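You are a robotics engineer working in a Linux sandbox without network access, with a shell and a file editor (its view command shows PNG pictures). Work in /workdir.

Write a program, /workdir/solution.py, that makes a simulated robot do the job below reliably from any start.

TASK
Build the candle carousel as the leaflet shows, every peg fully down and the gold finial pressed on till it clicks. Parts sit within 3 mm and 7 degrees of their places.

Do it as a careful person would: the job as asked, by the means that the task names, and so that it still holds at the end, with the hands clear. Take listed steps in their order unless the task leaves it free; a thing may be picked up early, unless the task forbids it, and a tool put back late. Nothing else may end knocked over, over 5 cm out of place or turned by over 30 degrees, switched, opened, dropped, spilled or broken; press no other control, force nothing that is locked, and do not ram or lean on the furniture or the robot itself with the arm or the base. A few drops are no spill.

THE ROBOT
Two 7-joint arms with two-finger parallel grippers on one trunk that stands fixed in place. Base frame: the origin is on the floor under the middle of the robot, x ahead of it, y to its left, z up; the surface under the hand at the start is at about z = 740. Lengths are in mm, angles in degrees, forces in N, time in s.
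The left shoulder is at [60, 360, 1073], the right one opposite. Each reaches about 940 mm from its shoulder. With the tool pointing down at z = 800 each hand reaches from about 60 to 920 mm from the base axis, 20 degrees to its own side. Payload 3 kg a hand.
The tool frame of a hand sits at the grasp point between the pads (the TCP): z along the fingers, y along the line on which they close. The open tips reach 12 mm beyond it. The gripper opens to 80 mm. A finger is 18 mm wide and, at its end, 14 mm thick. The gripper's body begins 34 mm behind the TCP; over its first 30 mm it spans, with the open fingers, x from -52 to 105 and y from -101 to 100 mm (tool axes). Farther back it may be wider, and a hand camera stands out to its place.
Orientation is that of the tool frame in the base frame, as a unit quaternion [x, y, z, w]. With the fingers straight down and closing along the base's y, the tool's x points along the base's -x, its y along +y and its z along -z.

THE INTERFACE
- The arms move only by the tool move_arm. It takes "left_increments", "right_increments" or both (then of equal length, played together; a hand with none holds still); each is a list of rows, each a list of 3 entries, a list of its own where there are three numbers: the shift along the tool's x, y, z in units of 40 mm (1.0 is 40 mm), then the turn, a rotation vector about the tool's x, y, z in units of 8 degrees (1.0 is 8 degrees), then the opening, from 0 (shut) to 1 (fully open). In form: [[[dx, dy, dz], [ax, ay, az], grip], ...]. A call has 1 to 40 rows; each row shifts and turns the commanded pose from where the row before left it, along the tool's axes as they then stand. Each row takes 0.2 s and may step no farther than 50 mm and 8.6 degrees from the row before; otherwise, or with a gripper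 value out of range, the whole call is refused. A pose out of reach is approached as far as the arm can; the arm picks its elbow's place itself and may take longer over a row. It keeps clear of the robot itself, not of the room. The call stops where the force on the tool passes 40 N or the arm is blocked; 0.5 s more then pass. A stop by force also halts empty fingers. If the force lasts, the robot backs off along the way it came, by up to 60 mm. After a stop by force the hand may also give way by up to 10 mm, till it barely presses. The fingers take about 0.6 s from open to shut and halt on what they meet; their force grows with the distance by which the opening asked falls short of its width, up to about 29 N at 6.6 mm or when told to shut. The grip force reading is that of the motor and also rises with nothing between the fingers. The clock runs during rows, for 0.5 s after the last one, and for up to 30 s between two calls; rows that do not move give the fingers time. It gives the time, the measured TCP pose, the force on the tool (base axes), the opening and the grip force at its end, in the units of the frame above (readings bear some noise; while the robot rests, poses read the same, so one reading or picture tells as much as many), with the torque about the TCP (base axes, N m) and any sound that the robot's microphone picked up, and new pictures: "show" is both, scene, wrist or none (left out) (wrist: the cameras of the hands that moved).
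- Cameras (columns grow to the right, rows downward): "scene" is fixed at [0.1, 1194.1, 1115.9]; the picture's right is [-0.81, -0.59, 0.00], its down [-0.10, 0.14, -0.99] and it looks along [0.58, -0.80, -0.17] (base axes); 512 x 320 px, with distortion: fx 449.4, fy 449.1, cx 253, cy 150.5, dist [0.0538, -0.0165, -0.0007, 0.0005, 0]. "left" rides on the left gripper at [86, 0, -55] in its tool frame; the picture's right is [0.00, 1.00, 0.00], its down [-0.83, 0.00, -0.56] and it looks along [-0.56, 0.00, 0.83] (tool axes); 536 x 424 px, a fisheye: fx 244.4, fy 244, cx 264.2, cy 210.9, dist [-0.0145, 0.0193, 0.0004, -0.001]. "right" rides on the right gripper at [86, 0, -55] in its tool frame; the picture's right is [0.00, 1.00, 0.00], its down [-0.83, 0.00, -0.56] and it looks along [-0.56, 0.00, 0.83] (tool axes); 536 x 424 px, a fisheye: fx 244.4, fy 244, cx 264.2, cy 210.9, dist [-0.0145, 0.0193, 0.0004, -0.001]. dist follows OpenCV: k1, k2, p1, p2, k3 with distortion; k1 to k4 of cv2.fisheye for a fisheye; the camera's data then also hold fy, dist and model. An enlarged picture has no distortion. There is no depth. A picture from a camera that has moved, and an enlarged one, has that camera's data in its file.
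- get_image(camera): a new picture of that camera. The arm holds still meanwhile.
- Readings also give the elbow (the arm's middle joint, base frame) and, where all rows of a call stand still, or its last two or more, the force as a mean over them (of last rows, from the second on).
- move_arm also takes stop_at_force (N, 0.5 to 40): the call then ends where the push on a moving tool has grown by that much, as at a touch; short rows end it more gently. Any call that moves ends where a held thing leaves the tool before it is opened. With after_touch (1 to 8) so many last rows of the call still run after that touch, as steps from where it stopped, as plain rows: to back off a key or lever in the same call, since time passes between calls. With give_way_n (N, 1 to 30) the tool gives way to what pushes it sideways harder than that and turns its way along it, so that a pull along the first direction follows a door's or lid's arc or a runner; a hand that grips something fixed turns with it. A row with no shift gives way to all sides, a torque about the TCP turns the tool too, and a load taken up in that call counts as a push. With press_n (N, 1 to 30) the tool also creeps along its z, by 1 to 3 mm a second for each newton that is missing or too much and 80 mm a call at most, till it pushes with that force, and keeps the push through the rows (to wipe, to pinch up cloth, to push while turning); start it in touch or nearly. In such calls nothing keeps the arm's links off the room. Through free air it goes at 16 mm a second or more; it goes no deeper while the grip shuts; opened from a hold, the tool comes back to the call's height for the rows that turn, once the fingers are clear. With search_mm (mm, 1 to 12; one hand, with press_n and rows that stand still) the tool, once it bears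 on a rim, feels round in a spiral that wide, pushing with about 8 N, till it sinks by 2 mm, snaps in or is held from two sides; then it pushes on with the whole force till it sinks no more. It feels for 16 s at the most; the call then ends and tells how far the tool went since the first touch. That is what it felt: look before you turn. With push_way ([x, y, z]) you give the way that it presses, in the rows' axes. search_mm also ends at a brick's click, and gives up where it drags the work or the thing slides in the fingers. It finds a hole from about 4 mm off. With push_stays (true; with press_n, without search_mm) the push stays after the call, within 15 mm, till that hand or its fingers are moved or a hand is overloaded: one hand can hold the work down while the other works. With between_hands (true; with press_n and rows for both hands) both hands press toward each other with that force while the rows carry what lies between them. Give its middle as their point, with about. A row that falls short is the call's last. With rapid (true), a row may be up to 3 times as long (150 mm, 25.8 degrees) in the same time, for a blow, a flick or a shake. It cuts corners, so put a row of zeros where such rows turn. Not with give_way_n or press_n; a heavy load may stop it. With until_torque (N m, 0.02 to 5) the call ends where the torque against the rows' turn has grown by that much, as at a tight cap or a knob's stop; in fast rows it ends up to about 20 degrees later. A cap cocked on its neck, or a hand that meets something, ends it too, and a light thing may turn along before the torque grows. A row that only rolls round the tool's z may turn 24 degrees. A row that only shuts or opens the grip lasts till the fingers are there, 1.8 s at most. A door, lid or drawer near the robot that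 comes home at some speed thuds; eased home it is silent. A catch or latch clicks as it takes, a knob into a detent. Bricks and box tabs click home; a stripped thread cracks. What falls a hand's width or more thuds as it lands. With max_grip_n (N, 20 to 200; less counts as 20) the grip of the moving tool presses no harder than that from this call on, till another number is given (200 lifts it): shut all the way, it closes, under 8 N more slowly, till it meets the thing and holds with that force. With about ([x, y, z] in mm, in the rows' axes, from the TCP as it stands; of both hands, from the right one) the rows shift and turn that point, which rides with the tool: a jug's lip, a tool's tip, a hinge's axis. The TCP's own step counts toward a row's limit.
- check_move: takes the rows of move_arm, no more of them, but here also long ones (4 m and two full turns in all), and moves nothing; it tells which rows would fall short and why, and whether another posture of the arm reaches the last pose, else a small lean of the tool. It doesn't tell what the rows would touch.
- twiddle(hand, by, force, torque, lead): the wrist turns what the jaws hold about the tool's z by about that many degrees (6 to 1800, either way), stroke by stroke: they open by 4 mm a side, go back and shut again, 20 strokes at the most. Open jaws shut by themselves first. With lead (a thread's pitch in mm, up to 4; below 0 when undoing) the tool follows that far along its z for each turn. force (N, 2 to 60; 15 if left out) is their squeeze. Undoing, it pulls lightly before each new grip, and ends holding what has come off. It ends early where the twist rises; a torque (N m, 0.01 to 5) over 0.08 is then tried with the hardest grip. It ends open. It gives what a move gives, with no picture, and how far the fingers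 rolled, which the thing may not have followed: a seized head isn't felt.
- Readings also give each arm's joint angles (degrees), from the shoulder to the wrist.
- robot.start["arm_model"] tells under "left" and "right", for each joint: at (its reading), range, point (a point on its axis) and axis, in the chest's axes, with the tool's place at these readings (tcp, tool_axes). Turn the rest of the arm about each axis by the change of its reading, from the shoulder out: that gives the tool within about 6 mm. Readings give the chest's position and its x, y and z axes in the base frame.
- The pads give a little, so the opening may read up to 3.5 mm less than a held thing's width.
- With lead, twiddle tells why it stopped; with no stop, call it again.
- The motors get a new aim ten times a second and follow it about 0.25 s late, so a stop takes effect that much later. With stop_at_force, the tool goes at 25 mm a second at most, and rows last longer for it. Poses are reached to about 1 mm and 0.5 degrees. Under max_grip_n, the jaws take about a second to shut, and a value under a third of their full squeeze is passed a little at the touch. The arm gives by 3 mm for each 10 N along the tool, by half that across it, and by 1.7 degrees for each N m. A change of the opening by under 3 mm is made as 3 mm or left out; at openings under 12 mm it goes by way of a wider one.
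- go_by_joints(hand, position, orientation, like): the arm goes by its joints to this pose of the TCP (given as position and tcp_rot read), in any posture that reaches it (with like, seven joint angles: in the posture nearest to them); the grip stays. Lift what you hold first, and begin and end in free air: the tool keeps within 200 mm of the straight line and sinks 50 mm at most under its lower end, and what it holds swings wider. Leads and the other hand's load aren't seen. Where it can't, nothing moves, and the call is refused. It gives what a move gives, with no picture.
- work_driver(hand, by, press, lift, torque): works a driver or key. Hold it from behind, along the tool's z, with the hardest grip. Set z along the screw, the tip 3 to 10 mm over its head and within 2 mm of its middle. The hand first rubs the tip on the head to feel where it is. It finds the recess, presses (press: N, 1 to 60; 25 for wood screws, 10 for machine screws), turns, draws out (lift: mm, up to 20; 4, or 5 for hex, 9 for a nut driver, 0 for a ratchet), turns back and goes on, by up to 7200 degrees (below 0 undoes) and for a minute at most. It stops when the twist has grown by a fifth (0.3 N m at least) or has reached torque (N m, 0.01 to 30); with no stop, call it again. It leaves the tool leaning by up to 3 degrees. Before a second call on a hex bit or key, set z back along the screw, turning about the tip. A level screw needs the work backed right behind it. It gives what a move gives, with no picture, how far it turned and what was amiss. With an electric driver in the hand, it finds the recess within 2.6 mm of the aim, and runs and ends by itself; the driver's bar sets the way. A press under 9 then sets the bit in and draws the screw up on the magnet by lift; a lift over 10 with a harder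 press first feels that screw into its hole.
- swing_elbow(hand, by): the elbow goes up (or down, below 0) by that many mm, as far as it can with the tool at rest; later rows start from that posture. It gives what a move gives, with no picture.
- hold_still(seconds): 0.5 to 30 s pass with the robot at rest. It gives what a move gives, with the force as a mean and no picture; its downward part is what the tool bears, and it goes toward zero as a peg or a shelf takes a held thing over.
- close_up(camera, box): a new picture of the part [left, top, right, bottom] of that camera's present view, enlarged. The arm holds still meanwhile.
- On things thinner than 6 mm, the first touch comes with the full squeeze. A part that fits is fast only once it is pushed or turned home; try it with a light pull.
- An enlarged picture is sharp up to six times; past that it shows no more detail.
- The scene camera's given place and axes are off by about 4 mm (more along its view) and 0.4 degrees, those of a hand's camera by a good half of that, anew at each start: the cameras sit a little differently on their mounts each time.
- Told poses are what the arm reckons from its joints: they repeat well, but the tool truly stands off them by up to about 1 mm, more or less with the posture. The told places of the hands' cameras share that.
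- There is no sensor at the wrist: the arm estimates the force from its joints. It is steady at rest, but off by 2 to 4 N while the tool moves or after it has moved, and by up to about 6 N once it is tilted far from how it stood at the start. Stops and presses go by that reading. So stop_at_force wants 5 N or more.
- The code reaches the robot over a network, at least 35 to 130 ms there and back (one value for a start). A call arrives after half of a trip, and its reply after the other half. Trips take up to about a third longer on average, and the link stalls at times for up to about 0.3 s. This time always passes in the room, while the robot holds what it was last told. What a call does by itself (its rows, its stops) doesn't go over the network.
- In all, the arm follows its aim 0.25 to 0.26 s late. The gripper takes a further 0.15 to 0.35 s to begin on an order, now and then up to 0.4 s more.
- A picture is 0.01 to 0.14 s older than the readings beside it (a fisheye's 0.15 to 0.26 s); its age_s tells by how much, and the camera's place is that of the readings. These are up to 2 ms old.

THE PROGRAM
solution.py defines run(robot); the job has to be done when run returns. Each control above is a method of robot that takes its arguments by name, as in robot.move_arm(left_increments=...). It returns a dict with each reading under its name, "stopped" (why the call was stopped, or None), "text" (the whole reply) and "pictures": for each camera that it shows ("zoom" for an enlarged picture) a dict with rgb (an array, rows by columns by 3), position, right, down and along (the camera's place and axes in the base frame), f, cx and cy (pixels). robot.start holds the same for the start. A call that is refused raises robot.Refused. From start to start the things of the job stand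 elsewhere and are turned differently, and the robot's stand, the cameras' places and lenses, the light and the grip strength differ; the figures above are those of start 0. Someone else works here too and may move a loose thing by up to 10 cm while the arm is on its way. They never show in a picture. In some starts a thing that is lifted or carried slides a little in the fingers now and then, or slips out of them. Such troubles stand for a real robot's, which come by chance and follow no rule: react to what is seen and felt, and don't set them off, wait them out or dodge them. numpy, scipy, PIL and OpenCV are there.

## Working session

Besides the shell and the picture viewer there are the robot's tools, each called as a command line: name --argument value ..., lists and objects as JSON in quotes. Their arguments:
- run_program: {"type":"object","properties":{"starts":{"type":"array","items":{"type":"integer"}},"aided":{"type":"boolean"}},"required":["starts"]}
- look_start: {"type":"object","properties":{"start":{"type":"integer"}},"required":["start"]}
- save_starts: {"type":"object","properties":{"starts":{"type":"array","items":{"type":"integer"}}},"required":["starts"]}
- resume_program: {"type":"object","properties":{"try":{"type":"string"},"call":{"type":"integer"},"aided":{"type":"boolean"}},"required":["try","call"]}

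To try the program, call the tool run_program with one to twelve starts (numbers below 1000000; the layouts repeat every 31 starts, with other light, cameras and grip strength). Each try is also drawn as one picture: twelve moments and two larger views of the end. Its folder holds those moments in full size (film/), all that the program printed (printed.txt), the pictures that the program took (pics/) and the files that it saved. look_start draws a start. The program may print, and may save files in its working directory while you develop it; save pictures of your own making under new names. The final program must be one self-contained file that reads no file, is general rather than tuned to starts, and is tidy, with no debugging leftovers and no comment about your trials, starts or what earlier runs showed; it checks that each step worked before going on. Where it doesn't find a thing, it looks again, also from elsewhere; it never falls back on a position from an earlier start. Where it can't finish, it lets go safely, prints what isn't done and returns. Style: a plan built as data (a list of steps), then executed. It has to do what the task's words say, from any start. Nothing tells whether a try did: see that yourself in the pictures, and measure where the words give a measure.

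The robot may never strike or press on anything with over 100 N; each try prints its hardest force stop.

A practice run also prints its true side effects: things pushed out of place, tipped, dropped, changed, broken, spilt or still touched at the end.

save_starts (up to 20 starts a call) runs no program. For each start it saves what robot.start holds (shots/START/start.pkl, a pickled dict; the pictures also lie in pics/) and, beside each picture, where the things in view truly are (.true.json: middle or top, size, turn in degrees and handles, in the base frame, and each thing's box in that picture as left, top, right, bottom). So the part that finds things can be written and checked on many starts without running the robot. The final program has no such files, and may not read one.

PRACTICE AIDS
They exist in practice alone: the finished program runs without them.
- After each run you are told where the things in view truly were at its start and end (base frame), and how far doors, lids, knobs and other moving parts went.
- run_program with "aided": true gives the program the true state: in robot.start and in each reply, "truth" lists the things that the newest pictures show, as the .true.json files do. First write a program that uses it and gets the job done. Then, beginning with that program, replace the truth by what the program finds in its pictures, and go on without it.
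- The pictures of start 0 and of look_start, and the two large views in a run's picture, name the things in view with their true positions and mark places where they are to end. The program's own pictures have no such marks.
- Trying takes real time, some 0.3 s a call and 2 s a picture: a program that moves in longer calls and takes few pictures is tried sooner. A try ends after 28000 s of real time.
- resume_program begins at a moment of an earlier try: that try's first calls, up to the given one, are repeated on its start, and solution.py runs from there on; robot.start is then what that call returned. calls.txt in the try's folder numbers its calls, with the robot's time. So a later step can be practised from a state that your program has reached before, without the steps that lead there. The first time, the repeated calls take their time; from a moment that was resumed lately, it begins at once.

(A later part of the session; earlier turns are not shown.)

```bash
cd /workdir; ls; wc -l src/*.py dev/*.py; cat src/a_geometry.py src/b_shapes.py
```

```text
dev
pics
runs
shots
solution.py
src
start0
view
   95 src/a_geometry.py
  151 src/b_shapes.py
   78 src/c_parts.py
  213 src/d_vision.py
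   41 src/e_hand.py
  118 src/f_arm.py
   66 src/g_kinds.py
  128 src/h_scene.py
   62 dev/ba.py
   61 dev/base.py
   43 dev/data.py
   60 dev/e1.py
   19 dev/e2.py
   31 dev/e3.py
   13 dev/lay.py
   21 dev/lib.py
   27 dev/m1.py
   11 dev/m10.py
   26 dev/m11.py
   28 dev/m2.py
   14 dev/m3.py
   40 dev/m4.py
   29 dev/m5.py
   33 dev/m6.py
   27 dev/m7.py
   14 dev/m8.py
   25 dev/m9.py
   18 dev/mont.py
   26 dev/ortho.py
   34 dev/t_find.py
   14 dev/t_ik.py
 1566 total
"""Builds the candle carousel: finds each part with the hand cameras, plans a grasp, sets it in and checks it."""
from dataclasses import dataclass
from functools import cache, cached_property

import cv2
import numpy as np
from numpy.linalg import inv, norm
from scipy.spatial import ConvexHull
from scipy.spatial.transform import Rotation

# ---------------------------------------------------------------- geometry (stacks of 4 x 4 poses; mm, degrees)

UP = np.array([0.0, 0.0, 1.0])


def pose(rot=np.eye(3), at=(0, 0, 0)):
    T = np.zeros(np.broadcast_shapes(np.shape(rot)[:-2], np.shape(at)[:-1]) + (4, 4))
    T[..., :3, :3], T[..., :3, 3], T[..., 3, 3] = rot, at, 1
    return T


def shift(x=0.0, y=0.0, z=0.0):
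    return pose(at=np.stack(np.broadcast_arrays(x, y, z), -1))


def spin(vector, about=(0, 0, 0)):
    """The turn by a rotation vector about a point."""
    vector, about = np.radians(vector), np.asarray(about, float)
    R = Rotation.from_rotvec(vector.reshape(-1, 3)).as_matrix().reshape(vector.shape + (3,))
    return pose(R, about - (R @ about[..., None])[..., 0])


def turn(axis, degrees):
    return spin(np.multiply.outer(degrees, np.eye(3)['xyz'.index(axis)]))


def product(*stacks):
    """Every way of chaining one pose from each stack."""
    T = np.eye(4)[None]
    for stack in stacks:
        T = (T[:, None] @ np.reshape(stack, (1, -1, 4, 4))).reshape(-1, 4, 4)
    return T


def carry(T, points):
    points = np.asarray(points, float)
    return points @ np.swapaxes(T[..., :3, :3], -1, -2) + (T[..., :3, 3] if points.ndim == 1 else T[..., None, :3, 3])


def unit(v):
    return v / np.maximum(norm(v, axis=-1, keepdims=True), 1e-9)


def angle(a, b):
    return np.degrees(np.arccos(np.clip(np.sum(unit(a) * unit(b), -1), -1, 1)))


def rotation_of(T):
    vectors = Rotation.from_matrix(T[..., :3, :3].reshape(-1, 3, 3)).as_rotvec()
    return np.degrees(vectors).reshape(T.shape[:-2] + (3,))


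def swing(a, b):
    """The smallest rotation vector that takes direction a to direction b."""
    return unit(np.cross(a, b)) * angle(a, b)[..., None]


def heading(T):
    return np.degrees(np.arctan2(T[..., 1, 0], T[..., 0, 0]))


def wrap(degrees, period=360):
    return (degrees + period / 2) % period - period / 2


def ring(radius, count, start=0.0):
    a = np.radians(start) + np.arange(count) * 2 * np.pi / count
    return radius * np.stack([np.cos(a), np.sin(a)], 1)


def round_about(count, start=0.0):
    return turn('z', start + np.arange(count) * 360 / count)


def corners(x, y, z):
    return np.array([(a, b, c) for a in x for b in y for c in z], float)


def prism(outline, z0, z1):
    return np.array([(x, y, z) for z in (z0, z1) for x, y in outline], float)


SAME, DOWN = pose(), turn('y', 180)




# ---------------------------------------------------------------- models of the parts

WOOD, RED, GREEN, GOLD, WHITE, BLACK, STEEL, BLUE = range(8)
FACES = 18
NOTHING = np.zeros((0, FACES, 4))


def planes_of(points):
    """The faces of a convex solid as FACES rows of [normal, offset], negative inside."""
    planes = ConvexHull(points).equations
    planes = planes[np.unique(planes.round(4) + 0.0, axis=0, return_index=True)[1]]
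    return planes[np.arange(FACES) % len(planes)]


def place_planes(T, solids):
    return solids @ inv(T)


def hidden(points, eye, solids):
    """Which of the points some solid hides from the eye."""
    if not len(points) or not len(solids):
        return np.zeros(len(points), bool)
    at_eye = (solids[..., :3] @ eye + solids[..., 3] + 0.12).astype(np.float32)[..., None]
    rate = solids[..., :3].astype(np.float32) @ (points - eye).T.astype(np.float32)
    rate[np.abs(rate) < 1e-6] = 1e-6
    t = -at_eye / rate
    enter = np.where(rate < 0, t, 0).max(1)
    leave = np.where(rate > 0, t, 1).min(1)
    return (enter < leave).any(0)


class Shape:
    """A thing as convex solids, with points along its edges, its round sides and over its skin."""

    def __init__(self, step=1.5):
        self.step = step
        self.solids = NOTHING
        self.edges = np.zeros((0, 13))    # point, tangent, two face normals, shows from any side
        self.sides = np.zeros((0, 5))     # axis x and y, height, radius, slope
        self.skin = np.zeros((0, 7))      # point, normal, ink

    def add(self, name, *columns):
        count = len(columns[0])
        columns = [np.broadcast_to(c, (count, np.shape(c)[-1] if np.ndim(c) else 1)) for c in columns]
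        setattr(self, name, np.vstack([getattr(self, name), np.hstack(columns)]))

    def spaced(self, length, step):
        count = max(1, round(length / step))
        return ((np.arange(count) + 0.5) / count)[:, None]

    def circle(self, at, r, z, n1, n2, shows):
        way = ring(1, max(14, round(2 * np.pi * r / self.step)))
        zero = np.zeros((len(way), 1))
        normals = [np.hstack([way * n[0], zero + n[1]]) for n in (n1, n2)]
        self.add('edges', np.hstack([at + way * r, zero + z]), np.hstack([way[:, ::-1] * (-1, 1), zero]),
                 *normals, shows)

    def lathe(self, profile, at=(0, 0)):
        """A turned body from rows of (radius, height, ink of the stretch above), bottom first."""
        rows = [(0, *profile[0][1:])] + list(profile) + [(0, *profile[-1][1:])]
        last = None
        for (r0, z0, ink), (r1, z1, _) in zip(rows, rows[1:]):
            n = unit(np.array([z1 - z0, r0 - r1], float))
            if last:
                self.circle(at, r0, z0, last[0], n, float(last[1] != ink or last[0] @ n < 0.6))
            last = n, ink
            for t in self.spaced(np.hypot(r1 - r0, z1 - z0), 2 * self.step)[:, 0]:
                r, z = r0 + t * (r1 - r0), z0 + t * (z1 - z0)
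                way = ring(1, max(6, round(np.pi * r / self.step)))
                zero = np.zeros((len(way), 1))
                self.add('skin', np.hstack([at + way * r, zero + z]), np.hstack([way * n[0], zero + n[1]]), ink)
            if z1 > z0:
                t = self.spaced(z1 - z0, self.step)
                self.add('sides', t * 0 + at, z0 + t * (z1 - z0), r0 + t * (r1 - r0), (r0 - r1) / (z1 - z0))
                points = np.vstack([prism(at + ring(r, 16), z, z)[:16] for r, z in ((r0, z0), (r1, z1))])
                self.solids = np.concatenate([self.solids, [planes_of(points)]])
        return self

    def bore(self, at, r, z, up=1):
        """The mouth of a round hole in a face."""
        self.circle(at, r, z, (0, up), (0, up), 1.0)
        self.skin = self.skin[norm(self.skin[:, :3] - (*at, z), axis=1) > r + 0.5]
        return self

    def wire(self, a, b):
        a, b = np.array(a, float), np.array(b, float)
        self.add('edges', a + self.spaced(norm(b - a), self.step) * (b - a), unit(b - a), -UP, (1, 0, 0), 1.0)

    def slot(self, outline):
        """The mouth of a many-sided hole in a top face."""
        for a, b in zip(outline, np.roll(outline, 1, 0)):
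            self.add('edges', a + self.spaced(norm(b - a), self.step) * (b - a), unit(b - a), UP, UP, 1.0)
        self.skin = self.skin[norm(self.skin[:, :3] - outline.mean(0), axis=1) > 5]

    def block(self, points, ink, flank=None):
        """A convex body; flank is the ink of its upright faces."""
        hull = ConvexHull(points)
        normals = hull.equations[:, :3]
        for i, face in enumerate(hull.simplices):
            for k, j in enumerate(hull.neighbors[i]):
                a, b = points[np.delete(face, k)]
                bend = normals[i] @ normals[j]
                if i < j and bend < 0.9999:
                    t = self.spaced(norm(b - a), self.step)
                    self.add('edges', a + t * (b - a), unit(b - a), normals[i], normals[j], float(bend < 0.6))
        planes = planes_of(points)
        for plane in np.unique(planes, axis=0):
            n, on = plane[:3], points[np.abs(points @ plane[:3] + plane[3]) < 1e-3]
            u = unit(on[norm(on - on[0], axis=1).argsort()[1]] - on[0])
            axes = np.array([u, np.cross(n, u)])
            flat = (on - on[0]) @ axes.T
            a, b = [lo + self.spaced(hi - lo, 2 * self.step) * (hi - lo) for lo, hi in zip(flat.min(0), flat.max(0))]
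            grid = on[0] + (a[:, None] * axes[0] + b[None] * axes[1]).reshape(-1, 3)
            grid = grid[(grid @ planes[:, :3].T + planes[:, 3]).max(1) < 1e-3]
            self.add('skin', grid, n, ink if flank is None or abs(n[2]) > 0.5 else flank)
        self.solids = np.concatenate([self.solids, [planes]])
        return self

    def box(self, x, y, half_x, half_y, z0, z1, ink):
        return self.block(corners((x - half_x, x + half_x), (y - half_y, y + half_y), (z0, z1)), ink)

    @cached_property
    def middle(self):
        return self.skin[:, :3].mean(0)

    def inside(self, points):
        return ((self.solids[..., :3] @ points.T + self.solids[..., 3:]).max(1) < -0.01).any(0)

    def joined(self):
        """Drops the edges and the skin that lie in the joints between blocks."""
        point, step = self.edges[:, :3], 0.2 * (self.edges[:, 6:9] - self.edges[:, 9:12])
        self.edges = self.edges[~(self.inside(point + step) | self.inside(point - step))]
        self.skin = self.skin[~self.inside(self.skin[:, :3] + 0.2 * self.skin[:, 3:6])]
        return self

    def outline(self, eye):
        """Points and tangents of the edges that show from the eye (own axes)."""
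        e = self.edges
        sight = unit(eye - e[:, :3])
        a, b = np.sum(sight * e[:, 6:9], 1), np.sum(sight * e[:, 9:12], 1)
        rows = [e[((a * b < 0) | (e[:, 12] > 0)) & (np.maximum(a, b) > 0.05), :6]]
        x, y, z, r, slope = self.sides.T
        reach = (r - slope * (eye[2] - z)) / np.maximum(np.hypot(eye[0] - x, eye[1] - y), 1e-6)
        for side in (-1, 1):
            a = np.arctan2(eye[1] - y, eye[0] - x) + side * np.arccos(np.clip(reach, -1, 1))
            c, s = np.cos(a), np.sin(a)
            row = np.stack([x + r * c, y + r * s, z, -slope * c, -slope * s, z * 0 + 1], 1)
            rows.append(row[np.abs(reach) < 0.95])
        return np.vstack(rows)
```

```bash
cd /workdir; cat src/c_parts.py src/d_vision.py
```

```text
def plinth_shape():
    shape = Shape(2).lathe([(94.3, 0, RED), (94.3, 3, RED), (92, 6, RED), (92, 20, WOOD)]).bore((0, 0), 3.1, 20)
    for hole, cup in zip(ring(68, 3), ring(74, 3, 60)):
        shape.bore(hole, 4.1, 20).lathe([(10.5, 20, GOLD), (10.5, 33, GOLD)], cup).bore(cup, 6.55, 33)
    return shape


def turntable_shape():
    shape = Shape(1.5).lathe([(2, 0, STEEL), (3, 2, STEEL), (3, 12, GOLD), (8, 12, GOLD), (8, 14, GREEN),
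                              (46, 14, GREEN), (46, 25, GREEN), (6, 25, WOOD), (6, 80.5, WOOD), (3, 85.5, STEEL),
                              (3, 138, STEEL), (1.8, 140, STEEL)])
    for hole in ring(30, 3, 60):
        shape.bore(hole, 3.1, 25).bore(hole, 3.1, 14, -1)
    return shape


def snowman_shape():
    return Shape(1).lathe([(2, 0, WOOD), (3, 2, WOOD), (3, 10, WHITE), (8, 10, WHITE), (11.4, 15, WHITE),
                           (11.4, 25.2, WHITE), (7.9, 31.7, RED), (9.4, 31.7, RED), (9.4, 35.1, RED),
                           (7.8, 35.1, WHITE), (8.7, 39, WHITE), (8.5, 45, WHITE), (6.6, 48.4, BLACK),
                           (9.7, 48.4, BLACK), (9.7, 50.3, BLACK), (6, 50.3, BLACK), (5.2, 60, BLACK)])


def pillar_shape():
    return Shape(1.2).lathe([(2.2, 0, WOOD), (4, 3, WOOD), (4, 12, RED), (8.4, 12, RED), (8.4, 24, RED), (5.8, 28, RED),
                             (8.4, 41.5, RED), (8.4, 62.5, RED), (5.8, 76, RED), (8.4, 80, RED), (8.4, 92, RED),
                             (4, 92, WOOD), (4, 101, WOOD), (2.2, 104, WOOD)])


def candle_shape():
    return Shape(1).lathe([(5.1, 0, WHITE), (6.3, 2, WHITE), (6.3, 52.7, WHITE), (2.3, 58.2, WHITE)])


def canopy_shape():
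    shape = Shape(1.5)
    arm = np.vstack([ring(12.5, 16, -90)[:9] + (68, 0), [(7.217, 12.5), (-0.01, 0), (7.217, -12.5)]])
    for T in round_about(3):
        shape.block(carry(T, prism(arm, 0, 8)), WOOD, RED)
    shape.joined()
    for hole, r in [((0, 0), 3.55)] + [(hole, 4.45) for hole in ring(68, 3)]:
        shape.bore(hole, r, 8).bore(hole, r, 0, -1)
    return shape


def hub_shape():
    shape = Shape(1).lathe([(28, 0, RED), (28, 24, RED), (3, 24, WOOD), (3, 31, WOOD), (2, 33, WOOD)])
    for T in round_about(6):
        shape.slot(carry(T, [(13.9, -2.6, 24), (24.1, -2.6, 24), (24.1, 2.6, 24), (13.9, 2.6, 24)]))
    return shape.bore((0, 0), 3.1, 0, -1)


def finial_shape():
    return Shape(1).lathe([(7.7, 0, GOLD), (7.7, 10.6, GOLD), (4.7, 14.9, GOLD), (10, 20.7, GOLD), (9.9, 29.7, GOLD),
                           (0.4, 42.2, GOLD)]).bore((0, 0), 3, 0, -1)


def vane_shape():
    blade = [(x, side * y) for x, y in ((33, 5.8), (98.5, 18.5), (105, 10.1)) for side in (1, -1)]
    shape = Shape(1.2).box(17.75, 0, 22.75, 4.45, 0, 10, WOOD).box(0, 0, 5, 2.45, -12, 0.01, WOOD)
    return shape.block(carry(shift(z=4.7) @ turn('x', 30), prism(blade, -1.1, 1.1)), WOOD).joined()


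def left_tray_shape():
    shape = Shape(2).box(0, 0, 149.7, 129.7, 0, 8, WOOD).box(-60, 90, 68, 13, 8, 21, WOOD)
    return shape.box(-105, -35, 13, 68, 8, 19.5, WOOD).box(85, 66, 23, 23, 8, 21, WOOD)


def right_tray_shape():
    shape = Shape(2).box(0, 0, 149.7, 129.7, 0, 8, WOOD).box(-63, -60, 65, 13, 8, 22.5, WOOD)
    for x in range(-125, 126, 50):
        shape.box(x, 110, 9, 10.5, 8, 22, WOOD).box(x, 73, 4, 2.3, 8, 21, WOOD)
    return shape


def leaflet_shape():
    return Shape(2).block(carry(shift(z=4.5) @ turn('y', 28.5), corners((0, 4), (-210, 210), (0, 298))), WHITE)


# ---------------------------------------------------------------- pictures

MOUNT = shift(85.7, 0, -55) @ turn('y', -34.15) @ turn('z', 90)
OPPONENT = np.array([[1 / 3, 1 / 3, 1 / 3], [1.5, -1.5, 0], [0, -1.5, 1.5]], np.float32)


WAYS = 8
# For each ink the range of log brightness over its surroundings, of log red / green and of log blue / green.
INKS = {WOOD: ((-2, 2), (0.05, 0.36), (-0.45, -0.14)), RED: ((-3, 2), (0.42, 3), (-0.35, 0.3)),
        GREEN: ((-3, 2), (-3, -0.15), (-0.6, -0.12)), GOLD: ((-3, 2), (0.08, 0.7), (-3, -0.55)),
        WHITE: ((-0.2, 3), (-0.03, 0.14), (-0.1, 0.06)), BLACK: ((-4, -0.15), (-0.05, 0.1), (-0.06, 0.1)),
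        STEEL: ((-3, 3), (-0.15, 0.2), (-0.2, 0.15)), BLUE: ((-1, 1), (-0.26, -0.1), (0.1, 0.24))}


def sample(image, uv):
    uv = np.ascontiguousarray(uv, np.float32)
    flat = uv.reshape(-1, uv.shape[-2], 2)
    out = cv2.remap(image, flat, None, cv2.INTER_LINEAR, borderMode=cv2.BORDER_REPLICATE)
    return out.reshape(uv.shape[:-1] + image.shape[2:])


def camera_pose(picture):
    axes = np.column_stack([picture['right'], picture['down'], picture['along']])
    return pose(Rotation.from_matrix(axes).as_matrix(), picture['position'])


class View:
    """A picture with its camera's pose and the solids of the hand that took it."""

    def __init__(self, picture, T, hand=NOTHING, tool=None):
        self.picture, self.T, self.hand, self.tool = picture, T, hand, tool
        self.eye, self.f = T[:3, 3], picture['f']
        self.size = np.array(picture['rgb'].shape[1::-1])
        self.rgb = picture['rgb'].astype(np.float32)
        self.blurred = {}

    def project(self, points):
        p = (np.asarray(points, float) - self.eye) @ self.T[:3, :3]
        pic = self.picture
        if pic.get('model') == 'fisheye':
            r = np.hypot(p[..., 0], p[..., 1]) + 1e-9
            t = np.arctan2(r, p[..., 2])
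            scale = t * (1 + sum(k * t ** (2 * i + 2) for i, k in enumerate(pic['dist']))) / r
        else:
            scale = 1 / np.maximum(p[..., 2], 1e-3)
        return p[..., :2] * scale[..., None] * (pic['f'], pic.get('fy', pic['f'])) + (pic['cx'], pic['cy'])

    def holds(self, uv, margin=3):
        return ((uv > margin) & (uv < self.size - 1 - margin)).all(-1)

    def scale(self, point):
        """Pixels to the millimetre at a point."""
        return self.f / max((point - self.eye) @ self.T[:3, 2], 0.5 * norm(point - self.eye))

    def level(self, blur):
        blur = round(2 * np.log2(max(blur, 0.7))) / 2
        if blur not in self.blurred:
            self.blurred[blur] = cv2.GaussianBlur(cv2.transform(self.rgb, OPPONENT), (0, 0), 2 ** blur)
        return self.blurred[blur]

    @cached_property
    def colour(self):
        r, g, b = cv2.split(np.log(cv2.GaussianBlur(self.rgb, (0, 0), 1) + 10))
        light = (r + g + b) / 3
        return light - cv2.blur(light, (161, 161)), r - g, b - g

    @cached_property
    def paint(self):
        """For each ink, how well each pixel matches it."""
        def match(ranges):
            off = [(c - np.clip(c, *r)) / s for c, r, s in zip(self.colour, ranges, (0.25, 0.05, 0.05))]
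            return np.exp(-0.5 * sum(o * o for o in off))
        return np.stack([match(INKS[ink]) for ink in sorted(INKS)])

    @cached_property
    def gaps(self):
        """For each direction, how far each pixel is from an edge that runs that way."""
        image = self.level(1)
        slopes = np.stack([cv2.Sobel(image, -1, *d) * np.float32([1, 0.5, 0.5]) for d in ((1, 0), (0, 1))])
        grain = cv2.medianBlur(np.uint8(np.minimum(5 * norm(slopes, axis=0).max(2), 255)), 41) / 5
        dx, dy = 100 * slopes / np.maximum(0.08 * (image[..., 0] + 20), 2.2 * grain)[..., None]
        edge = cv2.Canny(dx.astype(np.int16), dy.astype(np.int16), 100, 180, L2gradient=True) > 0
        way = np.arctan2(2 * (dx * dy).sum(2), (dx * dx - dy * dy).sum(2)) / (2 * np.pi) * WAYS
        masks = [np.uint8(~edge | (np.abs(wrap(way - k, WAYS)) > 0.9)) for k in range(WAYS)]
        return np.stack([cv2.distanceTransform(mask, cv2.DIST_L2, 3) for mask in masks])

    def look_up(self, maps, layers, points):
        u, v = np.moveaxis(np.clip(self.project(points) + 0.5, 0, self.size - 1).astype(int), -1, 0)
        return maps[layers, v, u]

    def visible(self, points, solids):
        keep = self.holds(self.project(points))
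        keep[keep] = ~hidden(points[keep], self.eye, np.concatenate([solids, self.hand]))
        return keep


def mosaic(wide, tiles, centre, half, pitch):
    """A picture straight down from the wide view's place, pieced together from it and its enlarged tiles."""
    count, f = int(2 * half / pitch), (wide.eye[2] - centre[2]) / pitch
    cx, cy = (wide.eye[:2] - centre[:2]) * (1, -1) / pitch + count / 2
    u, v = np.meshgrid(np.arange(count), np.arange(count))
    points = np.stack([wide.eye[0] + (u - cx) * pitch, wide.eye[1] - (v - cy) * pitch, u * 0 + centre[2]], -1)
    coarse = sample(wide.rgb, wide.project(points))
    rgb, total = coarse * 1e-3, np.full((count, count, 1), 1e-3)
    for tile in tiles:
        uv = tile.project(points)
        weight = np.clip(np.minimum(uv - 2, tile.size - 3 - uv).min(-1, keepdims=True) / 30, 0, 1)
        patch = sample(tile.rgb, uv) * weight
        rgb, total = rgb + patch * (coarse * weight).sum((0, 1)) / (patch.sum((0, 1)) + 1), total + weight
    return View({'rgb': rgb / total, 'f': f, 'cx': cx, 'cy': cy}, pose(at=wide.eye) @ turn('x', 180), wide.hand)


def trace(view, rows, reach):
    """Looks across each model edge for the picture's edge: its place, normal, offset and strength."""
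    uv = view.project(rows[:, :3])
    along = unit(view.project(rows[:, :3] + 0.1 * rows[:, 3:6]) - uv)
    across = along[:, ::-1] * (-1, 1)
    step = max(0.7, reach / 5)
    s = np.arange(-12, 13) * step
    grid = uv[:, None] + s[None, :, None] * across[:, None]
    image = view.level(0.7 * step)
    lines = [sample(image, grid + k * 1.5 * step * along[:, None]) for k in (-1, 0, 1)]
    mean = sum(lines) / 3
    change = norm(mean[:, 2:] - mean[:, :-2], axis=2)
    slant = norm(lines[2] - lines[0], axis=2)[:, 1:-1] / 1.5
    left, mid, right = change[:, :-2], change[:, 1:-1], change[:, 2:]
    clean = np.maximum(mid - slant[:, 1:-1], 0) * (mid >= left) * (mid > right) / (mean[:, 2:-2, 0] + 20)
    strength = clean ** 2 / (clean ** 2 + 0.06 ** 2)
    offset = s[2:-2] + step * 0.5 * (left - right) / np.minimum(left - 2 * mid + right, -1e-6) * (clean > 0)
    best = (strength * np.exp(-0.5 * (offset / reach) ** 2)).argmax(1)
    pick = np.arange(len(uv)), best
    return uv + offset[pick][:, None] * across, across, offset[pick], strength[pick]


def placed(rows, T, count):
    """At most so many of the rows of point, directions and ink, moved by T."""
    rows = rows[np.linspace(0, len(rows) - 1, min(count, len(rows))).astype(int)]
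    return np.hstack([carry(T, rows[:, :3]), rows[:, 3:6] @ T[:3, :3].T, rows[:, -1:]])


def edges_in(view, shape, T, solids, count=900):
    """The model's edge points that the view can see."""
    rows = placed(shape.outline(carry(inv(T), view.eye)), T, count)
    return rows[view.visible(rows[:, :3], np.concatenate([place_planes(T, shape.solids), solids]))]


def rate(shape, poses, views, reach, solids=NOTHING, count=100):
    """How well the pictures bear out each of some poses that lie near the first one, from 0 to 1."""
    T, moves = poses[0], poses @ inv(poses[0])
    edge, paint, edge_count, paint_count = np.zeros(len(poses)), np.zeros(len(poses)), 0, 0
    for view in views:
        rows = edges_in(view, shape, T, solids, count)
        if len(rows) < 3:
            continue
        along = view.project(rows[:, :3] + 0.1 * rows[:, 3:6]) - view.project(rows[:, :3])
        ways = np.round(np.arctan2(along[:, 0], -along[:, 1]) / np.pi * WAYS).astype(int) % WAYS
        gaps = view.look_up(view.gaps, ways, carry(moves, rows[:, :3])) / max(reach * view.scale(rows[0, :3]), 1)
        edge, edge_count = edge + (1 / (1 + gaps * gaps)).sum(1), edge_count + len(rows)
        facing = np.sum(shape.skin[:, 3:6] * unit(carry(inv(T), view.eye) - shape.skin[:, :3]), 1) > 0.3
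        rows = placed(shape.skin[facing], T, count // 2)
        rows = rows[view.visible(rows[:, :3], np.concatenate([place_planes(T, shape.solids), solids]))]
        paint = paint + view.look_up(view.paint, rows[:, 6].astype(int), carry(moves, rows[:, :3])).sum(1)
        paint_count += len(rows)
    return edge / (edge_count + 0.1 * count) * (0.2 + 0.8 * paint / (paint_count + 1))


def polish(shape, T, views, spreads, slack, solids=NOTHING):
    """A random search round T in ever smaller spreads (mm); slack caps its steps (mm, degrees)."""
    random = np.random.default_rng(0)
    for spread in spreads:
        arms = carry(T, shape.skin[::5, :3]) - carry(T, shape.middle)
        inertia, axes = np.linalg.eigh(np.eye(3) * np.sum(arms * arms) - arms.T @ arms)
        steps = random.normal(size=(300, 6)) * spread * (np.arange(300) > 0)[:, None]
        steps[:, 3:] = steps[:, 3:] * np.minimum(np.degrees(np.sqrt(len(arms) / inertia)), 5) @ axes.T
        steps *= np.minimum(1, np.array(slack) / steps.std(0))

        def moved(step):
            return pose(at=step[..., :3]) @ spin(step[..., 3:], carry(T, shape.middle)) @ T
        score = rate(shape, moved(steps), views, 0.6 * spread, solids, 160)
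        T = moved(steps[np.argsort(-score)[:5]].mean(0))
    return T


def fit(shape, start, views, reaches, slack, solids=NOTHING):
    """The pose at which the model's edges lie on the pictures' edges; slack is its spread round start (mm, degrees)."""
    T, middle = start.copy(), shape.middle
    prior = np.diag(1 / np.array(slack, float) ** 2)
    for reach in reaches:
        matches = []
        for view in views:
            rows = edges_in(view, shape, T, solids)
            if len(rows) > 5:
                scale = view.scale(carry(T, middle))
                spot, across, _, strength = trace(view, rows, max(reach * scale, 1.0))
                matches.append((view, carry(inv(T), rows[:, :3]), spot, across, strength, max(reach * scale / 2, 0.6)))
        for _ in range(3):
            pivot = carry(T, middle)
            H = prior.copy()
            pull = prior @ np.concatenate([carry(start, middle) - pivot, rotation_of(start @ inv(T))])
            for view, points, spot, across, strength, spread in matches:
                P = carry(T, points)
                uv = view.project(P)
                slope = np.sum((view.project(P + 0.01 * np.eye(3)[:, None]) - uv) * across, 2).T / 0.01
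                J = np.hstack([slope, np.radians(np.cross(P - pivot, slope))])
                miss = np.sum((spot - uv) * across, 1)
                weight = strength / (1 + (miss / spread) ** 2) ** 2 / (2 * spread) ** 2
                H += J.T @ (J * weight[:, None])
                pull += J.T @ (miss * weight)
            step = np.linalg.solve(H, pull)
            T = shift(*step[:3]) @ spin(step[3:], pivot) @ T
    return T
```

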